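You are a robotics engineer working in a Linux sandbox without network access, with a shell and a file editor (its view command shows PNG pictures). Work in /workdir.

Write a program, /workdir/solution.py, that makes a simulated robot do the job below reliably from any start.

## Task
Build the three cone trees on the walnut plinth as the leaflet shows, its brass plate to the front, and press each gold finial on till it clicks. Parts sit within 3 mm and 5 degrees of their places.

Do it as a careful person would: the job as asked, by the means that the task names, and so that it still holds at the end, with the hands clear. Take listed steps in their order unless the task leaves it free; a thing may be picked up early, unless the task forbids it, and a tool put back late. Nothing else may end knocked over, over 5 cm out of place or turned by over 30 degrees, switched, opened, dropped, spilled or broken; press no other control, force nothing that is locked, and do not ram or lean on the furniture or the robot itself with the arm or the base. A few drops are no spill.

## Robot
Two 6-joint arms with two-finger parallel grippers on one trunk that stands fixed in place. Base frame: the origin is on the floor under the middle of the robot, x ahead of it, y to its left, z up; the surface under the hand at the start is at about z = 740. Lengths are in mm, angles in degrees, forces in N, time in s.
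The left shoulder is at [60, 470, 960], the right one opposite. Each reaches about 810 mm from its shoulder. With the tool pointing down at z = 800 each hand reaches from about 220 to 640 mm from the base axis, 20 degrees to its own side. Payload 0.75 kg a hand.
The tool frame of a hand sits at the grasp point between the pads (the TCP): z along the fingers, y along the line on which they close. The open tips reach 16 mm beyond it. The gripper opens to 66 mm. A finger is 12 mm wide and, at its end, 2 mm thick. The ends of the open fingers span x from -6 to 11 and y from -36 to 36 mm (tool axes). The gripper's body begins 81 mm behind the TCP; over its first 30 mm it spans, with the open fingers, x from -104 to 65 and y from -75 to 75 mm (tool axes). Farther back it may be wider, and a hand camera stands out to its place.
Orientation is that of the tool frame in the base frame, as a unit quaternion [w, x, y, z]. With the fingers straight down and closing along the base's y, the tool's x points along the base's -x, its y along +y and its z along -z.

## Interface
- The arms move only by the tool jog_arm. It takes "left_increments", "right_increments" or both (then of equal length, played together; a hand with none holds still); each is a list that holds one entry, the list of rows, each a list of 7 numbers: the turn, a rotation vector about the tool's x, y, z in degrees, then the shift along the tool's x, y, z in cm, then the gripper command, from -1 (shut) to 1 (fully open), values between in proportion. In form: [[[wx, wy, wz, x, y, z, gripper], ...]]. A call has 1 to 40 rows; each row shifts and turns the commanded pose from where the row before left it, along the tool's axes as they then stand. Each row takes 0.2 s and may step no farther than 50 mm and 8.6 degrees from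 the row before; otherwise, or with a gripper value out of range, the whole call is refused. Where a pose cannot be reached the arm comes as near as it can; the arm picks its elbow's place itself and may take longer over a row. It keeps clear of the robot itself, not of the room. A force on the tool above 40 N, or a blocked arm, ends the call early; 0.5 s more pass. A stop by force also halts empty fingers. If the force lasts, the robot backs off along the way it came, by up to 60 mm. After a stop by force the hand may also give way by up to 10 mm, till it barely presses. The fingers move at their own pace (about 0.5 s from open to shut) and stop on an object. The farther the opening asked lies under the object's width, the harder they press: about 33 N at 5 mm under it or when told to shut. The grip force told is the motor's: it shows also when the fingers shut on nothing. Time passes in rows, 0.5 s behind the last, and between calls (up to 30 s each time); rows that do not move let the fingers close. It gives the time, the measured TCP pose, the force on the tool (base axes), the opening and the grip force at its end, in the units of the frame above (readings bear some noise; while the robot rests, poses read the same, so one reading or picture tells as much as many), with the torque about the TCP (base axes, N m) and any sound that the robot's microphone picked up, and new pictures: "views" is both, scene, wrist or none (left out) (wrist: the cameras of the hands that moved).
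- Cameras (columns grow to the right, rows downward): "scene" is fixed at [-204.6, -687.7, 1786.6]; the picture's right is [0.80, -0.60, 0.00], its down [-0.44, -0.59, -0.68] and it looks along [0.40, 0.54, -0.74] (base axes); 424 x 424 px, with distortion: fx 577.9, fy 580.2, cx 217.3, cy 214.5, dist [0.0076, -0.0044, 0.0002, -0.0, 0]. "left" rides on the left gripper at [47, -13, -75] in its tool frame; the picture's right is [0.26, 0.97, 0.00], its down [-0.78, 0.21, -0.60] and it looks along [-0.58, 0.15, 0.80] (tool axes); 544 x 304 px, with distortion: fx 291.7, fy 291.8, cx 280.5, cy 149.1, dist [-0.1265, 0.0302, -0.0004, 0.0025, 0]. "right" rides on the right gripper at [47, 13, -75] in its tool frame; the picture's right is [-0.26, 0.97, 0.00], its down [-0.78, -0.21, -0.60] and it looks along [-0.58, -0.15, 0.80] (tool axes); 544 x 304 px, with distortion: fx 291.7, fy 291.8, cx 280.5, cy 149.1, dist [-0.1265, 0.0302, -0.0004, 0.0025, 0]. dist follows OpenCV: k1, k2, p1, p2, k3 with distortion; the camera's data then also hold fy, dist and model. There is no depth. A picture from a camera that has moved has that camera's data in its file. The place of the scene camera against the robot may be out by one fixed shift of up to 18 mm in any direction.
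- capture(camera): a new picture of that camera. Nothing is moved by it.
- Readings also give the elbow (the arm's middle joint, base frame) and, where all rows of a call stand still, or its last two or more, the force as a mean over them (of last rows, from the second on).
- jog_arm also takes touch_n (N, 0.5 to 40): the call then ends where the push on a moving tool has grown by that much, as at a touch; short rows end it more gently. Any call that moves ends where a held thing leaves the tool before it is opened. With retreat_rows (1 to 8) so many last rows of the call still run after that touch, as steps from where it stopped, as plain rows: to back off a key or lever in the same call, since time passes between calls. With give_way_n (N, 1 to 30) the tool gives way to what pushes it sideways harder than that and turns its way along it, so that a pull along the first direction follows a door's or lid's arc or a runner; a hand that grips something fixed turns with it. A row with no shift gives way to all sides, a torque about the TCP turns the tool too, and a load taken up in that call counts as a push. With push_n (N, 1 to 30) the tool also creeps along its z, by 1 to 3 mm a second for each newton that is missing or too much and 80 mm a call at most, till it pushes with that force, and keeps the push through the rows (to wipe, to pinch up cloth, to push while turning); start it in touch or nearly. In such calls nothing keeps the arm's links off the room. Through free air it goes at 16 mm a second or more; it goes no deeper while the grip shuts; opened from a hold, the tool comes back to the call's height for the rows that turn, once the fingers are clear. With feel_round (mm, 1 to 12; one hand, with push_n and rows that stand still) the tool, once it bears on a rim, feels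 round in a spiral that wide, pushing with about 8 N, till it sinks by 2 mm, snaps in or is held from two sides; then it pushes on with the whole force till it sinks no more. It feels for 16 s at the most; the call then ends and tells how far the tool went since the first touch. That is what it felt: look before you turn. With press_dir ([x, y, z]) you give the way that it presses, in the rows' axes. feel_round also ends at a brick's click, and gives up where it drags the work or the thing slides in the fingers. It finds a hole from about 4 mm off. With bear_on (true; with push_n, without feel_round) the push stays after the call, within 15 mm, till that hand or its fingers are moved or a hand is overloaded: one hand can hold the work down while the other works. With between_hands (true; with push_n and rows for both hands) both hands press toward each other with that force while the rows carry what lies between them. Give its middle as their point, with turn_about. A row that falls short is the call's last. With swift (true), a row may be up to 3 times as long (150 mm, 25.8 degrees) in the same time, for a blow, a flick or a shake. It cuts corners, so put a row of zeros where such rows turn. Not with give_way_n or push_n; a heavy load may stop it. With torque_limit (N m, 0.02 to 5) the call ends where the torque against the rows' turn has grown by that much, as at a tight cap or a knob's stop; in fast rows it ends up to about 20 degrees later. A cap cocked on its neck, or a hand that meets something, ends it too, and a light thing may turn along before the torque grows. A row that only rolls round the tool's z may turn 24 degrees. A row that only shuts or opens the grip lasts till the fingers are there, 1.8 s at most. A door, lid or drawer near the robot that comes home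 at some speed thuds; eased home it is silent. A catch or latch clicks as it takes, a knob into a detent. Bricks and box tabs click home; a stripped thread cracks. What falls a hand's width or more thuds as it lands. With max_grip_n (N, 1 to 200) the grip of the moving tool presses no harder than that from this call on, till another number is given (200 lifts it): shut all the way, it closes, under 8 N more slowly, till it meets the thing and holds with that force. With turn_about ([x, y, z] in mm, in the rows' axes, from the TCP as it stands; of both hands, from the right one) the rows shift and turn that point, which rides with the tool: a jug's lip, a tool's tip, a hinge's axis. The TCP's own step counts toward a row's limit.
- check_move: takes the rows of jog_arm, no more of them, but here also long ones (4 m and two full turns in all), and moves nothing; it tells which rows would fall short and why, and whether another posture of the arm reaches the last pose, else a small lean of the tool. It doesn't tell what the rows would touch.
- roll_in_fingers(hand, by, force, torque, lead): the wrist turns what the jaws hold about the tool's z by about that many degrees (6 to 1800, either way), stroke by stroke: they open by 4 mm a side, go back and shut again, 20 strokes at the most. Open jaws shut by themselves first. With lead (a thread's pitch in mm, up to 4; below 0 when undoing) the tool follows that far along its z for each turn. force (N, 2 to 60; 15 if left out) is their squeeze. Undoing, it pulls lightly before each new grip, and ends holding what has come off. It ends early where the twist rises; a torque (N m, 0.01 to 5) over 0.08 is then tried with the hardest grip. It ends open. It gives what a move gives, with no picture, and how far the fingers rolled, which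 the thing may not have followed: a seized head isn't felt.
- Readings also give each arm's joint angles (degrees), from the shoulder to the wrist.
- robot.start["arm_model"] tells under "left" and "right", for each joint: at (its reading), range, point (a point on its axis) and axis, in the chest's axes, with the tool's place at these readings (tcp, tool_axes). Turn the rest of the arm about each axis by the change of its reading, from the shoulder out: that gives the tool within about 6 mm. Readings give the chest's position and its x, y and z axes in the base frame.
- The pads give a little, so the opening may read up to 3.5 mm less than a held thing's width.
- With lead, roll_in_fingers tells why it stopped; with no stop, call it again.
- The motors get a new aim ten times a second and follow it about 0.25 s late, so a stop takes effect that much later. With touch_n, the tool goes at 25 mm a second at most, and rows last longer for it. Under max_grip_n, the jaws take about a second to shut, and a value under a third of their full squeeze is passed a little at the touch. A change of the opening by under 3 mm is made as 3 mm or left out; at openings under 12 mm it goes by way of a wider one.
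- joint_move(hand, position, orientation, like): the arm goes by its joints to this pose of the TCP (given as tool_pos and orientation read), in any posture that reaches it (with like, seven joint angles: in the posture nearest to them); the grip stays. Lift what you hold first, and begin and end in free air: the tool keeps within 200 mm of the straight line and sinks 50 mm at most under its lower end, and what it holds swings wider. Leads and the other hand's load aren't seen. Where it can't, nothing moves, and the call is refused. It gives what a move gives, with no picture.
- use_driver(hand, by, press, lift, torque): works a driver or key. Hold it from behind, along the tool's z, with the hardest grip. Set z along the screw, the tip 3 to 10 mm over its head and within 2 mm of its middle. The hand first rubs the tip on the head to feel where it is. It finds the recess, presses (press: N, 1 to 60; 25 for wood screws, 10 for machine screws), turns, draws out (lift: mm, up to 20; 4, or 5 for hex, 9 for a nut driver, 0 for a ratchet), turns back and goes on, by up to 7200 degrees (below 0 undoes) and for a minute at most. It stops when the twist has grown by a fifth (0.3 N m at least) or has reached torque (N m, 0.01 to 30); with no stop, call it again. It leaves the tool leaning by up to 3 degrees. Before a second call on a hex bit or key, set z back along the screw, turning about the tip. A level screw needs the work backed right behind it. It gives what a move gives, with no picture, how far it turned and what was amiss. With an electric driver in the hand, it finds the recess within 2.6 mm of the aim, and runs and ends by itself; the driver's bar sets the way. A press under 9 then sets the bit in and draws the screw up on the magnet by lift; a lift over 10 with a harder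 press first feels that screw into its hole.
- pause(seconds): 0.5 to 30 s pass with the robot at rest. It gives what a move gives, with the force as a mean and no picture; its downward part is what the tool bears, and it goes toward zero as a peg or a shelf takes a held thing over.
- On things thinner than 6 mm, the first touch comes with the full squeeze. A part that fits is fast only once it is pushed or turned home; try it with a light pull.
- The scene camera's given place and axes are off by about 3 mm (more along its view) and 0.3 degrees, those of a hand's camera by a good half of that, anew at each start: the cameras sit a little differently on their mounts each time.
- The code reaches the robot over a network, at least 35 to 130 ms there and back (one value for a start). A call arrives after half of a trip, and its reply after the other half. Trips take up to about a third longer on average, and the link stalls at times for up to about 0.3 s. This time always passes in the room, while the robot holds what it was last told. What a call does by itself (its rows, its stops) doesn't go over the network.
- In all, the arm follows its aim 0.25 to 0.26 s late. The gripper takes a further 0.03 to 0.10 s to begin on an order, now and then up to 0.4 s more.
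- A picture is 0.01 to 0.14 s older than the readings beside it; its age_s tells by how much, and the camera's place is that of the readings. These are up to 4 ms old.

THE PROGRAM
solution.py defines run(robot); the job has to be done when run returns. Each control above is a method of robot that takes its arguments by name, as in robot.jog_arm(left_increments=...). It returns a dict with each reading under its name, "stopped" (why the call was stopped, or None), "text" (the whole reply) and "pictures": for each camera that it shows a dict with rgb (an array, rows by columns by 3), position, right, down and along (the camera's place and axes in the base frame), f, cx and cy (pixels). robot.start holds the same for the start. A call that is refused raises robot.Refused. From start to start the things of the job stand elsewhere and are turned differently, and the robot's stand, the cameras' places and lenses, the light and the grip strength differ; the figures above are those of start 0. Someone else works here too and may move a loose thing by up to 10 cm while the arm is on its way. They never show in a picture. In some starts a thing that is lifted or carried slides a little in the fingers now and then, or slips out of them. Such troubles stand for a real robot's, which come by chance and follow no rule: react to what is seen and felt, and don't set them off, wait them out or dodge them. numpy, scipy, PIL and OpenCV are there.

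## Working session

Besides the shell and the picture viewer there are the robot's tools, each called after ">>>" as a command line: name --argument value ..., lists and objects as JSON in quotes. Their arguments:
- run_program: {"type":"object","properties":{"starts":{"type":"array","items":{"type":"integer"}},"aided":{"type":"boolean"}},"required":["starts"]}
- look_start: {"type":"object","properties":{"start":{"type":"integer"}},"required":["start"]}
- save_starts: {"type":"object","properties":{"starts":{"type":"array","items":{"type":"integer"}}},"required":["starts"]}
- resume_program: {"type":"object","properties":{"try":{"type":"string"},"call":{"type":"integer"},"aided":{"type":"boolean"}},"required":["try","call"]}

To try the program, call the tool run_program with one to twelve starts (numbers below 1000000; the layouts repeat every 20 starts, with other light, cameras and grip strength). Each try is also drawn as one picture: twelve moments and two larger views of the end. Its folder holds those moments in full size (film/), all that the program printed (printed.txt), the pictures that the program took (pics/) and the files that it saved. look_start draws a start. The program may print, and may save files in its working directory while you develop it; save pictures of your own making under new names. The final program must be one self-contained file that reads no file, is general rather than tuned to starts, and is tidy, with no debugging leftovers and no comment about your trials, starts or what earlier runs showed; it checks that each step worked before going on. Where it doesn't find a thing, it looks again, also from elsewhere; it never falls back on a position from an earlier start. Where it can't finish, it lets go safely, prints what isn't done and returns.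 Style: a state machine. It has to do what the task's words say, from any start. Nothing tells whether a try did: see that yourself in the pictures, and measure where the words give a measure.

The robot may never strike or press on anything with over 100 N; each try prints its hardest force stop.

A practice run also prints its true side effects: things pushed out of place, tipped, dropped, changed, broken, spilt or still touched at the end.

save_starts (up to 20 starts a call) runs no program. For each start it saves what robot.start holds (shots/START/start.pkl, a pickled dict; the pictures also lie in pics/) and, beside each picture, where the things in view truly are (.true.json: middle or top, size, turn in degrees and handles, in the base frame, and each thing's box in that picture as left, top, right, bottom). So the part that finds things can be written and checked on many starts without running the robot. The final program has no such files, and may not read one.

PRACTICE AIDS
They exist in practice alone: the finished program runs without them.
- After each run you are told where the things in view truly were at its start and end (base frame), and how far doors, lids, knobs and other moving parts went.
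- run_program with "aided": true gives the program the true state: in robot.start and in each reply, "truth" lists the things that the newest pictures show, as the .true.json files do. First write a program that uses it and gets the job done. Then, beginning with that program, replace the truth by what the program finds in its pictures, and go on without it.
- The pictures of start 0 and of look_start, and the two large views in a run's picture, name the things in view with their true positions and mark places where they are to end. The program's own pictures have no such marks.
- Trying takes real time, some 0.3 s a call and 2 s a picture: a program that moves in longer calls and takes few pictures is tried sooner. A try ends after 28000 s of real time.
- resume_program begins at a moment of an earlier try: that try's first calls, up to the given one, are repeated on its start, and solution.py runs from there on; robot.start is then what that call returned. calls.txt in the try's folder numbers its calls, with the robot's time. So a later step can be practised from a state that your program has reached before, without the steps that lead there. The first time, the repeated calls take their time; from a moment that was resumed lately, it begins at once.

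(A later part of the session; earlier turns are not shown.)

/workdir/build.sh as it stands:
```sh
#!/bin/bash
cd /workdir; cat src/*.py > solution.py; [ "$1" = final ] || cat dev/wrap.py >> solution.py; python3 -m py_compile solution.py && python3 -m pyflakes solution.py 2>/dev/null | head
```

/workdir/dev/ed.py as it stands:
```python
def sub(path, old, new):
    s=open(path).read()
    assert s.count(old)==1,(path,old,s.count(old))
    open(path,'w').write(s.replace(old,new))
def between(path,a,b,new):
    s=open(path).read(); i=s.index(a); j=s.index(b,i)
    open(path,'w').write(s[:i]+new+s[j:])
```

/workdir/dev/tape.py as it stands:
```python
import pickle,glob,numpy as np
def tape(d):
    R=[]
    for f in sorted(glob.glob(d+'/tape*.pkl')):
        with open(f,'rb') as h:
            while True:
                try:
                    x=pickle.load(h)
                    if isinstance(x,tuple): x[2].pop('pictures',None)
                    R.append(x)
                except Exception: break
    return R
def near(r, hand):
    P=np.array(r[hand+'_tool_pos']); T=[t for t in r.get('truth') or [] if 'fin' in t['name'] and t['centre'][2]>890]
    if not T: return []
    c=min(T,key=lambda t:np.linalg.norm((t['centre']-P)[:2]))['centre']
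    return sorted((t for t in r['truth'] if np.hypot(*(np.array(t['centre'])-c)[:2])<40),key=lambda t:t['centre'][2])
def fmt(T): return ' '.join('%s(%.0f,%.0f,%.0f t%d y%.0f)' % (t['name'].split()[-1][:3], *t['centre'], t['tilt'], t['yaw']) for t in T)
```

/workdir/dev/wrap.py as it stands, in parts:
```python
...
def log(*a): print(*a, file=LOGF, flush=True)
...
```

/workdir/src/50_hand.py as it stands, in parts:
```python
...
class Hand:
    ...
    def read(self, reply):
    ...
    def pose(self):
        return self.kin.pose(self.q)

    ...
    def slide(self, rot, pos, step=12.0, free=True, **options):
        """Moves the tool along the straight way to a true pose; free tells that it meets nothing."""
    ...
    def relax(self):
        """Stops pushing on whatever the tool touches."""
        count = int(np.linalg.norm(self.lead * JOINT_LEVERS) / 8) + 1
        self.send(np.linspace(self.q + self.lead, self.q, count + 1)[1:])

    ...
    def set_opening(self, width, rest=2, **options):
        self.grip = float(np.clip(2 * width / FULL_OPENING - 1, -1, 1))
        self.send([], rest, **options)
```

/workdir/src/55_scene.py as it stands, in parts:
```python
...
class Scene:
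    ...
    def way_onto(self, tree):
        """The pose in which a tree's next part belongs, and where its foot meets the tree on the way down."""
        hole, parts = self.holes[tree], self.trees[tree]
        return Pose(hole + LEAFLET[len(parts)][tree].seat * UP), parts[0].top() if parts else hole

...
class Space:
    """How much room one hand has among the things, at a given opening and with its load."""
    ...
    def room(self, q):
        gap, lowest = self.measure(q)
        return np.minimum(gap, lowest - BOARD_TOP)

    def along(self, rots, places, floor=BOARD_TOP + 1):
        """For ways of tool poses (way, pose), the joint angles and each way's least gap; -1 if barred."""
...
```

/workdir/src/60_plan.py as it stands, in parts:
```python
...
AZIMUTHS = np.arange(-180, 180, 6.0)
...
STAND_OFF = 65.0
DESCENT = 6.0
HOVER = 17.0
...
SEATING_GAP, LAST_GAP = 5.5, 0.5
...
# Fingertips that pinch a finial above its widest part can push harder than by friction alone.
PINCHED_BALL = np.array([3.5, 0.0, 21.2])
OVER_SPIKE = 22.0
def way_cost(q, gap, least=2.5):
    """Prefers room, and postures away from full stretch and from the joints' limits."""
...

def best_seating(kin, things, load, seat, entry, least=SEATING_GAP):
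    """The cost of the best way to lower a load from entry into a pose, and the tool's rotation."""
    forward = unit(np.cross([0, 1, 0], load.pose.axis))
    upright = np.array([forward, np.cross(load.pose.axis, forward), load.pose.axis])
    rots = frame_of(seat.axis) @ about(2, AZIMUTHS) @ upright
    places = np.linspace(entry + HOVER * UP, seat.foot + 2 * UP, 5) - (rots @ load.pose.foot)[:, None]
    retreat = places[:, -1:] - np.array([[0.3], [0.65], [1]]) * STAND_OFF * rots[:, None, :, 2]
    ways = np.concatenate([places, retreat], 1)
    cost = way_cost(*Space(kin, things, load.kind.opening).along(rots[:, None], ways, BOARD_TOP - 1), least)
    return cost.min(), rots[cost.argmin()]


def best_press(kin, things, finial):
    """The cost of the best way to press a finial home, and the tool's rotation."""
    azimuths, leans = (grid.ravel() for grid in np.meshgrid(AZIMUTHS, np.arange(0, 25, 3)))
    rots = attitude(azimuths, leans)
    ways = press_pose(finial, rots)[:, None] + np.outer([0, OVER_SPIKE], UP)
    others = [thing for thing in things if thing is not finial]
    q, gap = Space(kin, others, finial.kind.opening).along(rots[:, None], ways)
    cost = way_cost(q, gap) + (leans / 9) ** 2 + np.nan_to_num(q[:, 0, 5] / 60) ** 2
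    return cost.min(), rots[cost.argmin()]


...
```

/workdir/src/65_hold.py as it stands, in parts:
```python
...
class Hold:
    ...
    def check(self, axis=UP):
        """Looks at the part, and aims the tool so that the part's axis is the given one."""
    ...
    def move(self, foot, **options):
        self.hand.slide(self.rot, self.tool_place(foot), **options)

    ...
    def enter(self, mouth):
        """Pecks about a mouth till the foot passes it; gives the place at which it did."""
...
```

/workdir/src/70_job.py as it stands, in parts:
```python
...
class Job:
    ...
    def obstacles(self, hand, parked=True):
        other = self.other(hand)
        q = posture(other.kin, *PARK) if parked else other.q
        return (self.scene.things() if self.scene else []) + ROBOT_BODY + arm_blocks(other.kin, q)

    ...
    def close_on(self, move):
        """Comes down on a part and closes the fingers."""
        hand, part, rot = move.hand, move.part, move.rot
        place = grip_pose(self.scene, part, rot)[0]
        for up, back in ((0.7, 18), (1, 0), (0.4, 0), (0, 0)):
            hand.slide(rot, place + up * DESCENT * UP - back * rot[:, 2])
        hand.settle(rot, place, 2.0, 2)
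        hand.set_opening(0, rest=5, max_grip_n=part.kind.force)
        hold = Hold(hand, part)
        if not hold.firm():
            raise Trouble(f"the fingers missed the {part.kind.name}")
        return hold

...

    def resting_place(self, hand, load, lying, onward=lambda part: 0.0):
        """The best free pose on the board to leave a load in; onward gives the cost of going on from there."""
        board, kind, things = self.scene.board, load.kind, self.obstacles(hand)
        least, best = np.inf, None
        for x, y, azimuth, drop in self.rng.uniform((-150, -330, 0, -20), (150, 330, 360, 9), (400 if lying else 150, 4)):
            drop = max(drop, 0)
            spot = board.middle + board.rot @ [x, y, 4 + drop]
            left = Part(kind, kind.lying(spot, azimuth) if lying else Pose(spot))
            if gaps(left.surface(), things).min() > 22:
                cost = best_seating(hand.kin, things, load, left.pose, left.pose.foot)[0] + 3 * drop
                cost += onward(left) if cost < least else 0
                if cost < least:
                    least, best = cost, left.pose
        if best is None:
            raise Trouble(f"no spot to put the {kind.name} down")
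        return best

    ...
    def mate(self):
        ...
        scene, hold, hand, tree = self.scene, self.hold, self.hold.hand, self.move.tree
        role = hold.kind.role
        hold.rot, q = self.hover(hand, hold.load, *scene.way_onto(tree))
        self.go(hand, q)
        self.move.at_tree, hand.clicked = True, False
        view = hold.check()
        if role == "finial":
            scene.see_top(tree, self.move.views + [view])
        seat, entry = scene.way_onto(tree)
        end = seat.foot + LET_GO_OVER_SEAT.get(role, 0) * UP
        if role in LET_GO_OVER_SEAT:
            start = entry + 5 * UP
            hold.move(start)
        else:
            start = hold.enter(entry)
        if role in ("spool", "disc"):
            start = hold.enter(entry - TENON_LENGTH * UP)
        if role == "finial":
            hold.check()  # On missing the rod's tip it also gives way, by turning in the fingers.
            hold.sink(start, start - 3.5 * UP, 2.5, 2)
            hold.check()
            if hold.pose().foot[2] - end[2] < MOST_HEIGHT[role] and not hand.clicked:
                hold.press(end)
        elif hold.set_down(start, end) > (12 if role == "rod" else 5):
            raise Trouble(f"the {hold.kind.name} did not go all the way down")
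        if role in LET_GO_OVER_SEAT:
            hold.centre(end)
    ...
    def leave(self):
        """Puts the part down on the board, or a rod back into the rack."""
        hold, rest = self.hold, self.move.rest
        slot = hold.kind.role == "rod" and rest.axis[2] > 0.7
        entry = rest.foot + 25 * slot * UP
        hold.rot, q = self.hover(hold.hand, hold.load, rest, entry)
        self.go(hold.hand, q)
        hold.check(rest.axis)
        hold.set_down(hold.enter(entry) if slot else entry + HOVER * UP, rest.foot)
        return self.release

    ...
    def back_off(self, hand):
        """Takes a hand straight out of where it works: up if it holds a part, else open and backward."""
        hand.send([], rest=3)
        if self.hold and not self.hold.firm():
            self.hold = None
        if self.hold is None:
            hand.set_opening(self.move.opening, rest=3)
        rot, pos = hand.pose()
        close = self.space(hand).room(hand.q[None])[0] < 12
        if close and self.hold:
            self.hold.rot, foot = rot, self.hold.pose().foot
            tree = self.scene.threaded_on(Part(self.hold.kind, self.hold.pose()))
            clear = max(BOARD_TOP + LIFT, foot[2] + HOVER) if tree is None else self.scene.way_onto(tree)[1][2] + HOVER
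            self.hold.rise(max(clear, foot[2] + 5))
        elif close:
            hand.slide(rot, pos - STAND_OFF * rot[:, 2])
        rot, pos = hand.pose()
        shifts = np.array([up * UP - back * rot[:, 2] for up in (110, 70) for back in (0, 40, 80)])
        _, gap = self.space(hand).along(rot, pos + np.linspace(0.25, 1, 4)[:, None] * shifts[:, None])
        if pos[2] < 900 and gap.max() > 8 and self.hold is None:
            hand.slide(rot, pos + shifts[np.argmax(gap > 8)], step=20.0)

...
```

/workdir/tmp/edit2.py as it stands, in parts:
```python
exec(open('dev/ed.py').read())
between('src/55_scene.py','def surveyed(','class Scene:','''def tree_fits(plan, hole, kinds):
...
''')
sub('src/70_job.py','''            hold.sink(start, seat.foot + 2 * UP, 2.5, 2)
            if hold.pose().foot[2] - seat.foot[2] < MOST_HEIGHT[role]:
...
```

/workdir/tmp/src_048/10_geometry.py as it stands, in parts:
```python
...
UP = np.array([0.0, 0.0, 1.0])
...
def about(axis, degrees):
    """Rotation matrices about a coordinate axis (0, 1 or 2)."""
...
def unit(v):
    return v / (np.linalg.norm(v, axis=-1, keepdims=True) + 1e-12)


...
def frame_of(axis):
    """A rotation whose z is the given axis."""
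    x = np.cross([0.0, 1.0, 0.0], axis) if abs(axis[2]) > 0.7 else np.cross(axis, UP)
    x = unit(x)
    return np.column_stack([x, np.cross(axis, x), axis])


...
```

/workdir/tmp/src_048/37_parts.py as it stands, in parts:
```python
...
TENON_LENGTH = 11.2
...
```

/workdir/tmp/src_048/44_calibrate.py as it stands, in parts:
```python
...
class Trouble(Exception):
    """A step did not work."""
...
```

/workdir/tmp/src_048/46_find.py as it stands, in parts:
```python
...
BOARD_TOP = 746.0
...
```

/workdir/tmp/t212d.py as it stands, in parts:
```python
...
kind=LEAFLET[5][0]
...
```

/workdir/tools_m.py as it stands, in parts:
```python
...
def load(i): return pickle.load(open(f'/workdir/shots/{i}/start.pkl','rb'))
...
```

```bash
cd /workdir && awk '/^\[5[4-9][0-9] /{p=1} /^\[5[89][0-9] /{p=0} p' runs/054_start210/log.txt | cut -c1-300; echo =====;  awk '/^\[2[5-9][0-9] /{p=1} /^\[3[0-9][0-9] /{p=0} p' runs/054_start208/log.txt | cut -c1-300
```

```text
[554 t787 c53] choose
   == right paisley cone [ 477.9 -238.9  745.6] tilt 0 -> 1 None lean 35 q [ 19.7  22.1 109.9  47.2  32.4 -83. ]
[554 t787 c55] sight
      go right 1 [ 60.4  38.7  50.6 -11.6  67.3  24.5] miss [ 0.8 -0.   0.5]
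      go right 1 [55.9 37.7 60.  -1.4 71.  -4.4] miss [ 2.3 -0.2  3.3]
   fit measured d [-4.8  1.5  0.6] foot [398.6  41.8 884.3] tilt 1.4 sup 0.60 T[405.0, -215.0, 796.0] 0
[558 t805 c55] approach
      go right 2 [ 15.6  12.2 113.5  41.   39.  -78.6] miss [-1.1  0.3 -2.2]
   fit approach d [0.3 0.4 0.1] foot [ 478.1 -238.3  745.7] tilt 0.1 sup 0.93 T[480.0, -240.0, 806.0] 0
[561 t811 c55] grasp
   grip [2.1 0.  7.1] lean 34.9 open 31.5 y off -0.1
[567 t820 c55] carry
   held 568 [ 2.2 -0.3  7.5] lean 34.6 side 0.1 open 31.5 mid [ 477.5 -238.7  850.4] T[479.0, -241.0, 850.0] 0
[568 t820 c55] mate
      go right 3 [56.5 30.6 51.3 -0.  63.3 -0.9] miss [ 2.7 -1.1  0.1]
   held 570 [ 2.1 -0.3  7.5] lean 34.1 side 0.2 open 31.5 mid [ 400.1   41.7 1022.1] T[403.0, 40.0, 1021.0] 0
      sink 588 True 791:(-1.1 -0.4 -0.5) 949:(0.2 0.5 0.2) 941:(0.0 0.5 0.0) 933:(1.1 0.6 1.4) 927:(0.1 1.1 -1.3) 919:(-0.1 0.4 0.8) 912:(-0.7 -0.1 0.3) 904:(-0.6 -0.1 -1.0) 896:(0.5 -1.4 -1.0) 888:(-0.5 0.5 -0.3) 880:(-0.2 -0.3 0.8) 873:(0.4 0.5 -0.1) 865:(0.6 0.3 -0.4) 857:(0.6 -0.6 0.8) 849:(-0.4
      sink 590 True 816:(-1.4 -0.9 -1.2) 813:(-0.4 -0.3 -0.0)
      centre 590  
=====
[262 t348 c27] release
[265 t352 c27] inspect
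   fit see_placed d [ 0.3  1.2 -0.4] foot [354.2  92.1 774. ] tilt 0.3 sup 0.70 T[354.0, 95.0, 791.0] 0
   book 2 spool True 1
   book 2 spool True 1
[266 t352 c27] choose
   == left spool [447.    8.4 746.2] tilt 0 -> None (array([496.3, 129.2, 746. ]), array([0., 0., 1.])) lean 18 q [ 55.5  54.9  57.3 -20.6  56.1  50.9]
[266 t352 c30] approach
      go right 2 [ -1.  -26.3 113.8  -0.4  90.9  -0. ] miss [0.2 0.9 0.5]
      go left 1 [ 57.   46.   61.2 -20.4  61.   51.2] miss [ 1.4 -0.4  4.9]
   fit approach d [ 0.6 -0.1  0.2] foot [447.6   8.2 746.4] tilt 0.2 sup 0.64 T[448.0, 13.0, 763.0] 0
[270 t368 c30] grasp
   grip [-13.7   0.   -8.5] lean 15.7 open 0.0 y off -0.3
   TROUBLE 277 the fingers missed the spool
[277 t376 c30] recover
[280 t380 c30] survey
      go left 1 [ -0.1 -27.1 115.2  -5.5  92.2   0.4] miss [-2.9  0.5 -3.9]
      go left 1 [  4.7 -27.8 120.9  -6.7  97.   -5. ] miss [-0.5 -1.4  2.1]
      go left 1 [ 27.3   2.9  87.7   3.6 107.7  28.9] miss [-0.5  0.6 -1. ]
      go left 1 [ 34.5  34.7  48.    4.3  95.6 105.9] miss [ 0.9 -1.1 -1.3]
      go left 1 [63.2  9.1 83.6  1.  95.4 43.6] miss [ 0.3 -0.3  1. ]
      go left 1 [57.9  8.  79.1 -5.3 93.7 -1.4] miss [ 0.3  1.5 -0.5]
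      go left 1 [ 49.5   7.   80.6  -7.7 102.6 -10.9] miss [-1.9  0.6  0.5]
      go left 1 [ 57.   13.5  77.9 -11.2  97.8 -33.2] miss [ 1.8 -2.8 -0.3]
      go left 1 [ 64.5  29.3  61.8 -40.3 110.7 -61.4] miss [-1.5  1.4 -0.5]
      go left 1 [ 39.4  33.1  46.1  -5.8 101.3 -80.3] miss [1.1 1.7 0. ]
      go left 1 [ -2.1  10.1  74.9  -5.4  95.1 -92.1] miss [ 1.2 -1.6  2.3]
      go left 1 [ 11.  -25.5 125.5 -25.5  77.8 -95.1] miss [ 0.7  1.5 -1.3]
      go left 1 [  0.3 -27.1 114.1  -5.2  92.9   0.8] miss [-1.7 -2.   2.1]
      go right 1 [  3.1 -27.2 120.9  -1.9  94.7  -6. ] miss [ 0.9 -0.2 -0.3]
      go right 1 [ 25.9   3.3  87.1   8.5 106.4  28.3] miss [ 1.  -1.4 -2. ]
      go right 1 [ 33.6  34.2  48.    9.4  94.1 105.8] miss [-1.3  0.7  0.4]
      go right 1 [61.8  8.8 82.9  6.2 94.1 42.9] miss [1.4 1.4 2.6]
      go right 1 [56.8  7.5 79.2 -0.3 91.8 -2.2] miss [-0.5 -1.5 -0.8]
      go right 1 [ 47.9   7.4  79.9  -2.8 101.2 -11.3] miss [ 0.8 -1.  -1. ]
      go right 1 [ 55.7  12.9  77.9  -5.8  96.4 -33.6] miss [ 0.   1.2 -0.5]
      go right 1 [ 63.7  29.3  61.  -35.3 109.2 -61.9] miss [-2.5  0.8 -0.5]
      go right 1 [ 38.6  33.6  44.3  -0.9 100.2 -80.7] miss [2.3 0.8 1.8]
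      go right 1 [ -3.2  10.3  74.3  -0.5  94.1 -92.6] miss [-0.7 -0.7  3.9]
      go right 1 [ 10.4 -25.4 125.5 -20.7  75.7 -94.1] miss [ 0.   0.5 -2. ]
      go right 1 [ -0.5 -26.5 114.2  -0.9  91.1   0.5] miss [-2.   0.9 -0.7]
   fit find_plinth d [-0.1  0.   0.4] foot [ 352.5 -177.6  774.4] tilt 90.0 sup 0.68 T[356.0, -120.0, 791.0] 0
   fit tree_fits d [-0.2 -0.3  0.1] foot [ 353.2 -122.9  752.5] tilt 0.2 sup 0.40 T[356.0, -120.0, 791.0] 0
   fit tree_fits d [ 0.1 -1.1  0.6] foot [ 353.1 -124.   775. ] tilt 0.0 sup 0.69 T[356.0, -120.0, 791.0] 0
   fit tree_fits d [ 5.6 -0.5 -1.3] foot [ 358.7 -123.4  807.2] tilt 0.1 sup 0.16 T[356.0, -120.0, 791.0] 0
   fit tree_fits d [0.  0.4 0.2] foot [354.1 -17.7 752.6] tilt 0.1 sup 0.50 T[356.0, -120.0, 791.0] 0
   fit tree_fits d [ 0.1  0.7 -0.1] foot [354.  -17.3 774.3] tilt 0.0 sup 0.04 T[356.0, -120.0, 791.0] 0
   fit tree_fits d [-0.1  0.4  0.3] foot [354.5  87.3 752.8] tilt 0.1 sup 0.46 T[355.0, 92.0, 791.0] 0
   fit tree_fits d [-0.6  0.7  0.3] foot [354.2  87.7 774.7] tilt 0.1 sup 0.62 T[355.0, 92.0, 791.0] 0
   fit tree_fits d [ 0.5 -0.8 -0.2] foot [355.3  86.2 808.3] tilt 0.0 sup 0.10 T[355.0, 92.0, 791.0] 0
   stock 13 [('broca', 256, -259, 746, 0), ('paisl', 472, -274, 746, 0), ('strip', 356, -253, 746, 0), ('spool', 439, 74, 747, 0), ('small', 357, 201, 746, 0), ('large', 521, 241, 746, 0), ('mediu', 241, 228, 746, 0), ('colla', 462, 392, 746, 0), ('colla', 362, 437, 745, 12), ('colla', 313, 317, 746
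```

```bash
cd /workdir && awk '/^\[4[7-9][0-9] /{p=1} /^\[555 /{p=0} p' runs/054_start214/log.txt | cut -c1-900; cat > dev/calls.py <<'E'
import sys; sys.path.insert(0,'/workdir/dev')
from tape import *
run,a,b=sys.argv[1],int(sys.argv[2]),int(sys.argv[3]); rad=float(sys.argv[4]) if len(sys.argv)>4 else 130
R=tape('/workdir/runs/'+run)
for n in range(a,b+1):
    name,k,r=R[n]
    if name!='jog_arm': print(n,name); continue
    h='right' if 'right_increments' in k else 'left'; P=np.array(r[h+'_tool_pos'])
    T=[t for t in r.get('truth') or [] if np.hypot(*(np.array(t['centre'])-P)[:2])<rad]
    print(n,h[0],len(k[h+'_increments'][0]),r[h+'_tool_pos'],r[h+'_force'],r[h+'_opening'],fmt(T))
E
python3 dev/calls.py 054_start214 552 561 130
```

```text
[475 t652 c45] release
[478 t657 c45] inspect
   fit see_placed d [-0.  -1.6  1.2] foot [352.6  -6.1 809.5] tilt 0.3 sup 0.51 T[351.0, -9.0, 818.0] 0
   book 1 large disc True 1
   book 1 large disc True 1
[479 t657 c45] choose
   == left small disc [360.1 220.7 746.3] tilt 0 -> 0 None lean 25 q [ 50.2  25.6 120.3 -41.5  33.9 102.2]
[479 t657 c47] sight
      go left 2 [ 71.1  44.9  51.2 -12.8  49.   22.6] miss [-0.4 -0.1 -0.7]
      go left 1 [ 61.1  45.4  49.1  21.9  66.4 -50.1] miss [ 2.4 -0.4 -1.1]
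   fit measured d [-0.9 -1.5  0.2] foot [ 351.6 -110.6  844.4] tilt 0.8 sup 0.65 T[351.0, -9.0, 818.0] 0
[483 t666 c47] approach
      go left 2 [ 54.5  15.  121.6 -32.8  42.4  95.8] miss [-1.3 -0.3  0.9]
   fit approach d [0.8 0.4 0.9] foot [360.9 221.1 747.2] tilt 0.1 sup 0.48 T[359.0, 219.0, 756.0] 0
[486 t673 c47] grasp
   grip [3.  0.  8.5] lean 25.4 open 19.3 y off 0.7
[492 t681 c48] carry
   held 493 [3.9 0.1 7.8] lean 26.3 side 0.3 open 19.3 mid [360.9 220.2 802.9] T[359.0, 218.0, 801.0] 0
[493 t681 c48] mate
      go left 3 [61.9 47.4 40.9  5.5 66.  -9. ] miss [-1.7 -0.7 -2.8]
   held 495 [ 8.2 -0.1  9.5] lean 27.5 side -0.0 open 19.3 mid [ 347.8 -108.9  924.9] T[347.0, -113.0, 922.0] 1
      sink 500 True 792:(1.1 0.2 0.2) 912:(1.2 -0.6 0.1) 909:(0.8 -0.7 1.7) 907:(-0.4 -0.2 -3.1) 901:(-0.4 -0.3 1.5) 899:(-0.1 0.0 0.3)
      sink 509 False 899:(-0.5 0.7 -2.5) 898:(-0.0 0.0 1.7) 896:(-0.0 0.2 1.5) 895:(0.1 0.2 0.5) 892:(1.0 -2.0 2.6) 890:(1.3 -1.9 4.2) 888:(-0.4 0.3 5.8) 888:(0.1 0.4 6.0) 886:(0.4 -0.5 7.8)
   held 511 [ 7.6 -0.1  9.6] lean 33.8 side -0.1 open 19.3 mid [ 350.4 -109.7  912.9] T[349.0, -113.0, 911.0] 6
      sink 517 False 898:(-0.8 0.9 4.3) 898:(0.2 1.8 0.3) 896:(-1.4 -0.2 0.1) 893:(-0.4 0.5 1.5) 891:(0.4 -0.8 3.7) 888:(0.8 -2.3 5.8) 886:(1.6 -2.8 7.4)
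   held 519 [ 7.5 -0.1  9.1] lean 36.6 side -0.2 open 19.3 mid [ 351.2 -110.9  908. ] T[350.0, -115.0, 906.0] 3
      sink 525 False 898:(-0.4 1.4 -1.3) 898:(0.3 0.4 -1.3) 896:(0.2 0.6 0.5) 894:(-0.7 -0.3 1.1) 891:(0.3 -0.5 3.3) 889:(1.4 -2.6 5.7) 886:(1.3 -0.2 7.4)
   held 527 [ 7.2 -0.1  8.9] lean 38.8 side -1.0 open 19.3 mid [ 350.3 -107.8  904.5] T[349.0, -112.0, 902.0] 2
      sink 533 False 898:(0.1 1.7 -3.8) 898:(1.5 0.6 -2.4) 896:(-0.5 0.6 -0.8) 892:(-0.3 -1.5 1.9) 890:(1.8 -0.0 4.5) 888:(0.7 -0.5 6.2) 886:(-0.1 -1.3 7.7)
   held 535 [ 7.2 -0.1  8.8] lean 40.0 side -1.0 open 19.3 mid [ 351.  -108.3  908.2] T[350.0, -112.0, 906.0] 1
      sink 541 True 898:(-1.1 2.1 -0.2) 898:(-0.5 1.8 -0.3) 896:(-1.2 -0.6 2.7) 896:(-1.4 0.4 -1.2) 893:(-0.3 0.0 -0.7) 891:(-0.5 -0.2 -0.9) 888:(-0.4 0.5 -1.9)
      sink 551 True 878:(0.4 0.6 -0.7) 870:(1.1 -0.2 -0.3) 862:(0.6 0.4 -1.8) 854:(-0.0 0.4 0.6) 847:(-0.3 0.2 -0.3) 839:(-0.8 -0.4 0.3) 831:(1.4 -0.1 -1.2) 823:(1.0 -1.0 1.7) 817:(0.8 -0.3 0.9) 813:(-0.5 -0.7 0.7)
      sink 555 False 811:(-1.4 0.1 -0.9) 809:(1.0 -0.8 1.7) 806:(0.8 -0.8 3.9) 806:(0.8 -1.0 4.1)
552 l 1 [357.9, -104.6, 843.0] [-5.6, 8.3, 1.3] 19.3 rod(350,-9,848 t1 y-60) spo(351,-8,791 t0 y-16) dis(351,-9,818 t0 y154) rod(350,-114,828 t2 y-79) spo(350,-113,791 t0 y-38) dis(349,-113,818 t0 y1)
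553 l 1 [360.4, -105.2, 843.1] [-3.7, 6.3, 4.2] 19.3 rod(350,-9,848 t1 y-60) spo(351,-8,791 t0 y-16) dis(351,-9,818 t0 y154) rod(352,-114,828 t3 y-79) spo(351,-113,791 t1 y-38) dis(352,-114,818 t0 y1)
554 l 1 [360.0, -105.3, 842.7] [1.9, -2.4, 5.2] 19.3 rod(351,-9,848 t1 y-60) spo(351,-8,791 t0 y-16) dis(351,-9,818 t0 y154) rod(352,-114,828 t3 y-79) spo(351,-113,791 t0 y-38) dis(352,-114,818 t0 y1)
555 l 1 [360.1, -105.3, 842.7] [1.6, -1.6, 4.8] 19.3 rod(351,-9,848 t1 y-60) spo(351,-8,791 t0 y-16) dis(351,-9,818 t0 y154) rod(352,-114,828 t3 y-79) spo(351,-113,791 t0 y-38) dis(352,-114,818 t0 y1)
556 l 2 [360.3, -105.4, 842.9] [2.7, -6.0, -0.1] 19.3 rod(351,-9,848 t1 y-60) spo(351,-8,791 t0 y-16) dis(351,-9,818 t0 y154) rod(352,-115,828 t3 y-79) spo(351,-113,791 t1 y-38) dis(352,-114,818 t0 y1)
557 l 3 [360.7, -105.2, 842.9] [-0.8, 0.8, 0.2] 42.2 rod(351,-9,848 t1 y-60) spo(351,-8,791 t0 y-16) dis(351,-9,818 t0 y154) rod(351,-113,828 t1 y-80) spo(351,-113,791 t0 y-38) dis(351,-113,818 t0 y1)
558 l 7 [343.7, -65.5, 892.1] [6.2, -11.3, -3.1] 42.2 rod(345,12,848 t1 y-58) spo(346,11,791 t0 y-16) dis(345,11,818 t0 y153) rod(346,-96,828 t1 y-80) spo(346,-96,791 t0 y-38) dis(346,-96,818 t0 y0)
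559 capture
560 l 3 [343.7, -65.4, 892.1] [6.4, -10.8, -3.1] 42.2 rod(345,12,848 t1 y-58) spo(346,11,791 t0 y-16) dis(345,11,818 t0 y153) rod(346,-96,828 t1 y-80) spo(346,-96,791 t0 y-38) dis(346,-96,818 t0 y0)
561 l 3 [343.7, -65.4, 892.1] [5.8, -10.3, -3.2] 42.2 rod(345,12,848 t1 y-58) spo(346,11,791 t0 y-16) dis(345,11,818 t0 y153) rod(346,-96,828 t1 y-80) spo(346,-96,791 t0 y-38) dis(346,-96,818 t0 y0)
```

```bash
cd /workdir && python3 dev/calls.py 054_start208 268 281 110; python3 dev/calls.py 054_start210 561 567 450 | cut -c1-420
```

```text
268 l 23 [431.4, 10.4, 851.7] [-7.0, 10.4, 1.2] 66.0 spo(448,13,763 t0 y95) rod(355,-10,848 t0 y-103)
269 l 2 [430.7, 9.7, 851.7] [-5.8, 8.2, 1.9] 54.0 spo(448,13,763 t0 y95) rod(355,-10,848 t0 y-103)
270 capture
271 l 4 [443.5, 8.0, 805.2] [-7.6, 9.7, 0.4] 54.0 spo(435,40,763 t0 y95) rod(355,-10,848 t0 y-103)
272 l 2 [453.0, 5.7, 798.1] [-6.8, 9.4, 7.4] 54.0 spo(439,39,766 t12 y94) rod(355,-10,848 t0 y-103)
273 l 1 [455.7, 5.1, 797.7] [8.2, -6.6, 13.0] 54.2 spo(441,39,767 t18 y94) rod(355,-10,848 t0 y-103)
274 l 2 [455.6, 5.5, 797.6] [2.0, 0.9, 14.7] 54.1 spo(441,39,767 t18 y94) rod(355,-10,848 t0 y-103)
275 l 2 [456.0, 5.3, 797.4] [6.6, -2.8, 17.3] 54.2 spo(441,39,767 t19 y94) rod(355,-10,848 t0 y-103)
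276 l 2 [456.0, 5.6, 797.3] [10.5, -9.0, 21.7] 54.2 spo(441,39,767 t20 y94) rod(355,-10,848 t0 y-103)
277 l 5 [439.3, 10.2, 764.2] [-0.3, 1.5, 1.8] 0.0 spo(430,45,767 t19 y113) rod(355,-10,848 t0 y-103)
278 l 3 [439.3, 10.2, 764.2] [-1.3, 0.5, 2.1] 0.0 spo(430,45,767 t19 y113) rod(355,-10,848 t0 y-103)
279 l 3 [441.9, 12.7, 764.7] [-2.8, 7.8, 7.1] 54.0 spo(440,78,763 t0 y106) rod(356,-14,848 t0 y-103)
280 l 6 [416.5, 16.8, 804.5] [7.5, -10.7, -3.8] 54.3 rod(355,91,838 t0 y-143) spo(440,78,763 t0 y106) rod(356,-14,848 t0 y-103) spo(355,92,791 t0 y162)
281 l 24 [275.0, 489.6, 1065.2] [7.5, -1.4, 2.5] 54.3 col(360,443,755 t11 y-38)
561 capture
562 r 4 [468.2, -248.2, 864.8] [-7.7, -4.3, 2.8] 53.7 rod(403,144,838 t1 y-150) spo(404,144,791 t0 y-10) dis(404,144,818 t0 y23) con(405,-215,796 t0 y-90) rod(402,40,848 t2 y-101) spo(404,40,791 t0 y36) dis(403,40,818 t0 y-83) con(480,-240,806 t0 y-21) rod(405,-66,828 t1 y-158) spo(405,-66,791 t0 y-94) dis(405,-66,818 t0 y-134) con(290,-215,786 t0 y50) fin(495,-330,761 t0 y-90)
563 r 2 [474.1, -238.6, 853.5] [-7.5, -3.1, 1.1] 53.7 rod(403,144,838 t1 y-150) spo(404,144,791 t0 y-10) dis(404,144,818 t0 y23) con(405,-215,796 t0 y-90) rod(402,40,848 t2 y-101) spo(404,40,791 t0 y36) dis(403,40,818 t0 y-83) con(480,-240,806 t0 y-21) rod(405,-66,828 t1 y-158) spo(405,-66,791 t0 y-94) dis(405,-66,818 t0 y-134) con(290,-215,786 t0 y50) fin(495,-330,761 t0 y-90)
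564 r 1 [475.2, -237.0, 850.5] [3.3, -0.3, 3.5] 53.7 rod(403,144,838 t1 y-150) spo(404,144,791 t0 y-10) dis(404,144,818 t0 y23) con(405,-215,796 t0 y-90) rod(402,40,848 t2 y-101) spo(404,40,791 t0 y36) dis(403,40,818 t0 y-83) con(480,-240,806 t0 y-21) rod(405,-66,828 t1 y-158) spo(405,-66,791 t0 y-94) dis(405,-66,818 t0 y-134) con(290,-215,786 t0 y50) fin(495,-330,761 t0 y-90)
565 r 1 [474.3, -238.1, 848.1] [2.2, 1.3, 3.0] 53.7 rod(403,144,838 t1 y-150) spo(404,144,791 t0 y-10) dis(404,144,818 t0 y23) con(405,-215,796 t0 y-90) rod(402,40,848 t2 y-101) spo(404,40,791 t0 y36) dis(403,40,818 t0 y-83) con(480,-240,806 t0 y-21) rod(405,-66,828 t1 y-158) spo(405,-66,791 t0 y-94) dis(405,-66,818 t0 y-134) con(290,-215,786 t0 y50) fin(495,-330,761 t0 y-90)
566 r 5 [473.7, -238.4, 846.5] [4.1, 0.4, 3.5] 31.5 rod(408,145,842 t2 y-150) spo(406,145,794 t4 y-6) dis(407,145,824 t3 y22) con(405,-215,796 t0 y-90) rod(402,40,848 t2 y-101) spo(404,40,791 t0 y36) dis(403,40,818 t0 y-83) con(480,-241,806 t0 y-21) rod(405,-66,828 t1 y-158) spo(405,-66,791 t0 y-94) dis(405,-66,818 t0 y-134) con(290,-215,786 t0 y50) fin(495,-330,761 t0 y-90)
567 r 6 [473.9, -239.0, 890.9] [-0.1, -0.3, -4.1] 31.5 rod(406,145,838 t0 y-147) spo(405,145,791 t0 y-3) dis(406,145,818 t0 y22) con(405,-215,796 t0 y-90) rod(402,40,848 t2 y-101) spo(404,40,791 t0 y36) dis(403,40,818 t0 y-83) con(479,-241,850 t0 y-21) rod(405,-66,828 t1 y-158) spo(405,-66,791 t0 y-94) dis(405,-66,818 t0 y-134) con(290,-215,786 t0 y50) fin(495,-330,761 t0 y-90)
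```

```bash
cd /workdir
python3 - <<'E'
exec(open('dev/ed.py').read())
sub('src/60_plan.py','[3.5, 0.0, 21.2]','[3.5, 0.0, 20.8]')
between('src/60_plan.py','def best_seating(','def best_press(','''def seating_costs(kin, things, load, seat, entry, rots, least):
    """For some rotations of the tool, the cost of lowering a load from entry into a pose and of drawing back."""
    places = np.linspace(entry + HOVER * UP, seat.foot + 2 * UP, 5) - (rots @ load.pose.foot)[:, None]
    retreat = places[:, -1:] - np.array([[0.3], [0.65], [1]]) * STAND_OFF * rots[:, None, :, 2]
    ways = np.concatenate([places, retreat], 1)
    return way_cost(*Space(kin, things, load.kind.opening).along(rots[:, None], ways, BOARD_TOP - 1), least)


def best_seating(kin, things, load, seat, entry, least=SEATING_GAP):
    """The cost of the best way to lower a load from entry into a pose, and the tool's rotation."""
    forward = unit(np.cross([0, 1, 0], load.pose.axis))
    upright = np.array([forward, np.cross(load.pose.axis, forward), load.pose.axis])
    rots = frame_of(seat.axis) @ about(2, AZIMUTHS) @ upright
    cost = seating_costs(kin, things, load, seat, entry, rots, least)
    return cost.min(), rots[cost.argmin()]


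''')
sub('src/70_job.py','''    def resting_place(self, hand, load, lying''','''    def check_room(self, seat, entry):
        """The tool's aim follows a part that turns in the fingers, which may leave the hand no room."""
        hold, hand = self.hold, self.hold.hand
        if seating_costs(hand.kin, self.obstacles(hand), hold.load, seat, entry, hold.rot[None], LAST_GAP)[0] == np.inf:
            raise Trouble(f"the {hold.kind.name} has turned in the fingers")

    def resting_place(self, hand, load, lying''')
sub('src/70_job.py','''        seat, entry = scene.way_onto(tree)
        end = seat.foot''','''        seat, entry = scene.way_onto(tree)
        self.check_room(seat, entry)
        end = seat.foot''')
sub('src/70_job.py','''            start = hold.enter(entry - TENON_LENGTH * UP)
''','''            start = hold.enter(entry - TENON_LENGTH * UP)
        self.check_room(seat, entry)
''')
sub('src/70_job.py','''        hold.check(rest.axis)
''','''        hold.check(rest.axis)
        self.check_room(rest, entry)
''')
sub('src/70_job.py','''            hand.slide(rot, place + up * DESCENT * UP - back * rot[:, 2])
''','''            stage = place + up * DESCENT * UP - back * rot[:, 2]
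            hand.slide(rot, stage)
            if np.linalg.norm(hand.pose()[1] - stage) > 10:
                hand.relax()
                raise Trouble(f"the fingers met something on their way to the {part.kind.name}")
''')
sub('src/70_job.py','''            hand.set_opening(self.move.opening, rest=3)
        rot, pos = hand.pose()
        close''','''            hand.set_opening(min(hand.opening + 14, self.move.opening), rest=3)
        rot, pos = hand.pose()
        close''')
E
sed -n '/def mate/,/def release/p;/def back_off/,/def recover/p' src/70_job.py; grep -n "screens\|opening" src/30_view.py
```

```text
    def mate(self):
        """Threads the part onto its tree and lowers it; a finial is pressed as hard as the grip allows."""
        scene, hold, hand, tree = self.scene, self.hold, self.hold.hand, self.move.tree
        role = hold.kind.role
        hold.rot, q = self.hover(hand, hold.load, *scene.way_onto(tree))
        self.go(hand, q)
        self.move.at_tree, hand.clicked = True, False
        view = hold.check()
        if role == "finial":
            scene.see_top(tree, self.move.views + [view])
        seat, entry = scene.way_onto(tree)
        self.check_room(seat, entry)
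        end = seat.foot + LET_GO_OVER_SEAT.get(role, 0) * UP
        if role in LET_GO_OVER_SEAT:
            start = entry + 5 * UP
            hold.move(start)
        else:
            start = hold.enter(entry)
        if role in ("spool", "disc"):
            start = hold.enter(entry - TENON_LENGTH * UP)
        self.check_room(seat, entry)
        if role == "finial":
            hold.check()  # On missing the rod's tip it also gives way, by turning in the fingers.
            hold.sink(start, start - 3.5 * UP, 2.5, 2)
            hold.check()
            if hold.pose().foot[2] - end[2] < MOST_HEIGHT[role] and not hand.clicked:
                hold.press(end)
        elif hold.set_down(start, end) > (12 if role == "rod" else 5):
            raise Trouble(f"the {hold.kind.name} did not go all the way down")
        if role in LET_GO_OVER_SEAT:
            hold.centre(end)
        return self.release

    def leave(self):
        """Puts the part down on the board, or a rod back into the rack."""
        hold, rest = self.hold, self.move.rest
        slot = hold.kind.role == "rod" and rest.axis[2] > 0.7
        entry = rest.foot + 25 * slot * UP
        hold.rot, q = self.hover(hold.hand, hold.load, rest, entry)
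        self.go(hold.hand, q)
        hold.check(rest.axis)
        self.check_room(rest, entry)
        hold.set_down(hold.enter(entry) if slot else entry + HOVER * UP, rest.foot)
        return self.release

    def release(self):
    def back_off(self, hand):
        """Takes a hand straight out of where it works: up if it holds a part, else open and backward."""
        hand.send([], rest=3)
        if self.hold and not self.hold.firm():
            self.hold = None
        if self.hold is None:
            hand.set_opening(min(hand.opening + 14, self.move.opening), rest=3)
        rot, pos = hand.pose()
        close = self.space(hand).room(hand.q[None])[0] < 12
        if close and self.hold:
            self.hold.rot, foot = rot, self.hold.pose().foot
            tree = self.scene.threaded_on(Part(self.hold.kind, self.hold.pose()))
            clear = max(BOARD_TOP + LIFT, foot[2] + HOVER) if tree is None else self.scene.way_onto(tree)[1][2] + HOVER
            self.hold.rise(max(clear, foot[2] + 5))
        elif close:
            hand.slide(rot, pos - STAND_OFF * rot[:, 2])
        rot, pos = hand.pose()
        shifts = np.array([up * UP - back * rot[:, 2] for up in (110, 70) for back in (0, 40, 80)])
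        _, gap = self.space(hand).along(rot, pos + np.linspace(0.25, 1, 4)[:, None] * shifts[:, None])
        if pos[2] < 900 and gap.max() > 8 and self.hold is None:
            hand.slide(rot, pos + shifts[np.argmax(gap > 8)], step=20.0)

    def recover(self):
30:        self.screens = []
61:        for rot, pos, solids in self.screens:
71:    def __init__(self, picture, kin, opening):
73:        self.kin, self.q, self.opening = kin, kin.joints_of(self), opening
79:        self.screens = [(*self.tool, gripper_solids(round(self.opening), self.kin.side)[:2])]
84:        view.screens = self.screens + [(rot, pos, [solid])]
91:        view.screens = [(np.eye(3), np.zeros(3), solids) for _, _, solids in self.screens]
```

```bash
cd /workdir && python3 - <<'E'
import sys,glob; sys.path.insert(0,'dev')
from tape import *
from scipy.spatial.transform import Rotation
E=[]
for d in sorted(glob.glob('runs/054*')):
    R=tape(d); L=[l.split() for l in open(d+'/log.txt') if l.startswith('[')]
    for a,b in zip(L,L[1:]):
        if a[-1]!='grasp': continue
        n=int(a[0][1:]); h='right' if 'right_increments' in R[n+1][1] else 'left'
        m=next(i for i in range(n+1,n+10) if 'max_grip_n' in R[i][1])
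        P=np.array([R[i][2][h+'_tool_pos'] for i in range(n+1,m)]); w,x,y,z=R[m-1][2][h+'_orientation']; Z=Rotation.from_quat([x,y,z,w]).as_matrix()[:,2]
        e=[np.linalg.norm(P[i]-(P[-1]+np.array([0,0,6*u])-bk*Z)) for i,(u,bk) in enumerate(((0.7, 18), (1, 0), (0.4, 0), (0, 0)))]
        E.append(e)
E=np.array(E); print(len(E)); print(np.sort(E,0)[-6:].round(1))
E
grep -h TROUBLE -B3 runs/054_start128/log.txt runs/054_start129/log.txt | grep -v '  go ' | cut -c1-200
```

```text
222
[[ 6.4  3.6  3.3  2.9]
 [ 6.4  3.7  3.3  2.9]
 [ 6.5  3.8  3.3  3.3]
 [ 7.   3.9  3.4  4.2]
 [ 8.2  4.   3.9  4.2]
 [14.1  6.   5.   4.9]]
[776 t1054 c67] approach
   fit approach d [-0.6 -0.2 -0.1] foot [ 339.7 -377.1  757.1] tilt 90.0 sup 0.35 T[355.0, -363.0, 757.0] 90
   TROUBLE 779 the finial was not seen where it had been
--
[883 t1231 c80] approach
   fit approach d [ 0.4  0.8 -0.1] foot [ 441.  -383.5  746.1] tilt 0.0 sup 0.31 T[445.0, -380.0, 761.0] 0
   TROUBLE 886 the finial was not seen where it had been
--
      settled 1027 [ 4.1  0.1 20.7]
      pinch [ 4.9  0.1 22.6] 18.7 29.6
      !! 1030 stopped in row 2 (right hand): the held thing left the tool; the commanded pose is now the measured one ['heard: snap']
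   TROUBLE 1030 the right arm stopped early: stopped in row 2 (right hand): the held thing left the tool; the commanded pose is now the measured one
--
[723 t1017 c58] approach
   fit approach d [ 0.7 -0.3  0.1] foot [ 407.7 -278.3  746.3] tilt 0.2 sup 0.25 T[495.0, -280.0, 761.0] 0
   TROUBLE 726 the finial was not seen where it had been
```

```bash
cd /workdir && grep -n "LEAST_SUPPORT =" src/*.py; grep -h 'fit press' runs/05[0-4]*/log.txt runs/047*/log.txt | sed -E 's/.*sup ([0-9.]+).*/\1/' | sort -n | tr '\n' ' '; echo; for w in see_placed measured; do grep -h "fit $w" runs/054*/log.txt runs/047*/log.txt | sed -E 's/.*sup ([0-9.]+).*/\1/' | sort -n | head -40| tr '\n' ' '; echo; done
```

```text
src/46_find.py:75:LEAST_SUPPORT = {"rod": 0.28, "spool": 0.38, "disc": 0.38, "cone": 0.4, "collar": 0.3, "finial": 0.38}
0.54 0.58 0.59 0.60 0.60 0.62 0.63 0.64 0.64 0.65 0.65 0.66 0.66 0.66 0.67 0.67 0.67 0.67 0.67 0.68 0.68 0.69 0.69 0.69 0.70 0.70 0.70 0.70 0.70 0.71 0.71 0.71 0.71 0.71 0.71 0.71 0.72 0.72 0.72 0.72 0.72 0.73 0.73 0.73 0.73 0.73 0.73 0.74 0.74 0.74 0.74 0.75 0.75 0.75 0.75 0.75 0.75 0.75 0.76 0.76 0.76 0.76 0.77 0.77 0.77 0.77 0.77 0.77 0.78 0.78 0.78 0.78 0.78 0.78 0.78 0.78 0.78 0.78 0.79 0.79 0.79 0.80 0.80 0.80 0.80 0.80 0.80 0.81 0.81 0.81 0.81 0.81 0.81 0.81 0.81 0.82 0.82 0.82 0.83 0.83 0.83 0.83 0.84 0.84 0.85 0.85 0.85 0.85 0.85 0.85 0.85 0.85 0.86 0.86 0.86 0.86 0.86 0.87 0.87 0.87 0.87 0.87 0.88 0.88 0.88 0.89 
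0.00 0.00 0.07 0.11 0.36 0.39 0.39 0.39 0.39 0.39 0.40 0.42 0.43 0.43 0.43 0.43 0.43 0.44 0.44 0.44 0.44 0.44 0.44 0.44 0.44 0.44 0.45 0.45 0.45 0.45 0.45 0.46 0.46 0.46 0.46 0.46 0.46 0.46 0.47 0.47 
0.39 0.41 0.41 0.42 0.48 0.49 0.49 0.49 0.50 0.50 0.50 0.51 0.51 0.51 0.51 0.51 0.51 0.52 0.52 0.52 0.52 0.52 0.52 0.52 0.53 0.53 0.53 0.53 0.53 0.53 0.53 0.53 0.53 0.53 0.53 0.53 0.54 0.54 0.54 0.54 
```

```bash
cd /workdir && ./build.sh && cat dev/dryrun.py | head -40; cat tmp/layouts.sh
```

```text
# plays the whole job with ideal outcomes from the first saved state; prints fragile moves
import sys; ARGS=sys.argv[1:]; sys.argv=sys.argv[:1]
exec(open('/workdir/dev/plancheck.py').read())
for d in ARGS:
    f=sorted(glob.glob(f'/workdir/runs/{d}/state_*.pkl'),key=lambda f:int(f.split('_')[-1][:-4]))[0]
    j=Job.__new__(Job); j.__dict__.update(thaw(f)); j.move=j.hold=None; sc=j.scene; out=[]; t0=time.process_time()
    while sc.wanted() and len(out)<40:
        kinds=sc.wanted(); role=next(iter(kinds.values())).role; parts=[p for p in sc.loose if p.kind.role==role]
        try: m=j.plan_move(parts,kinds)
        except Exception as e: out.append('TROUBLE %s'%e); break
        load=j.coming_load(m); sc.loose.remove(m.part); lean=angle_between(-m.rot[:,2],m.part.pose.axis)
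        s='%s%s%s@%.0f'%(m.hand.name[0],role[:3],'-' if m.tree is None else m.tree,lean)
        seat,entry=(m.rest,m.rest.foot) if m.tree is None else sc.way_onto(m.tree)
        for sw in (-2,2):
            l=Part(load.kind,load.pose.stepped(np.array([0,0,0,0,sw,0.]),load.kind.grip))
            try: j.hover(m.hand,l,seat,entry)
            except Trouble: s+='!!%+d'%sw
        out.append(s)
        if m.tree is None: sc.loose.append(Part(m.part.kind,m.rest))
        else: sc.trees[m.tree].append(Part(m.part.kind,seat)); j.relays=0
    print(d[-3:],'%.0fs'%(time.process_time()-t0),' '.join(out),flush=True)
A='047_start120 047_start121 047_start122 051_start123 047_start124 047_start125 047_start126 047_start127 047_start128 047_start129'; B='047_start130 046_start111 047_start132 031_start113 046_start114 051_start215 028_start116 039_start117 045_start118 039_start119'
```

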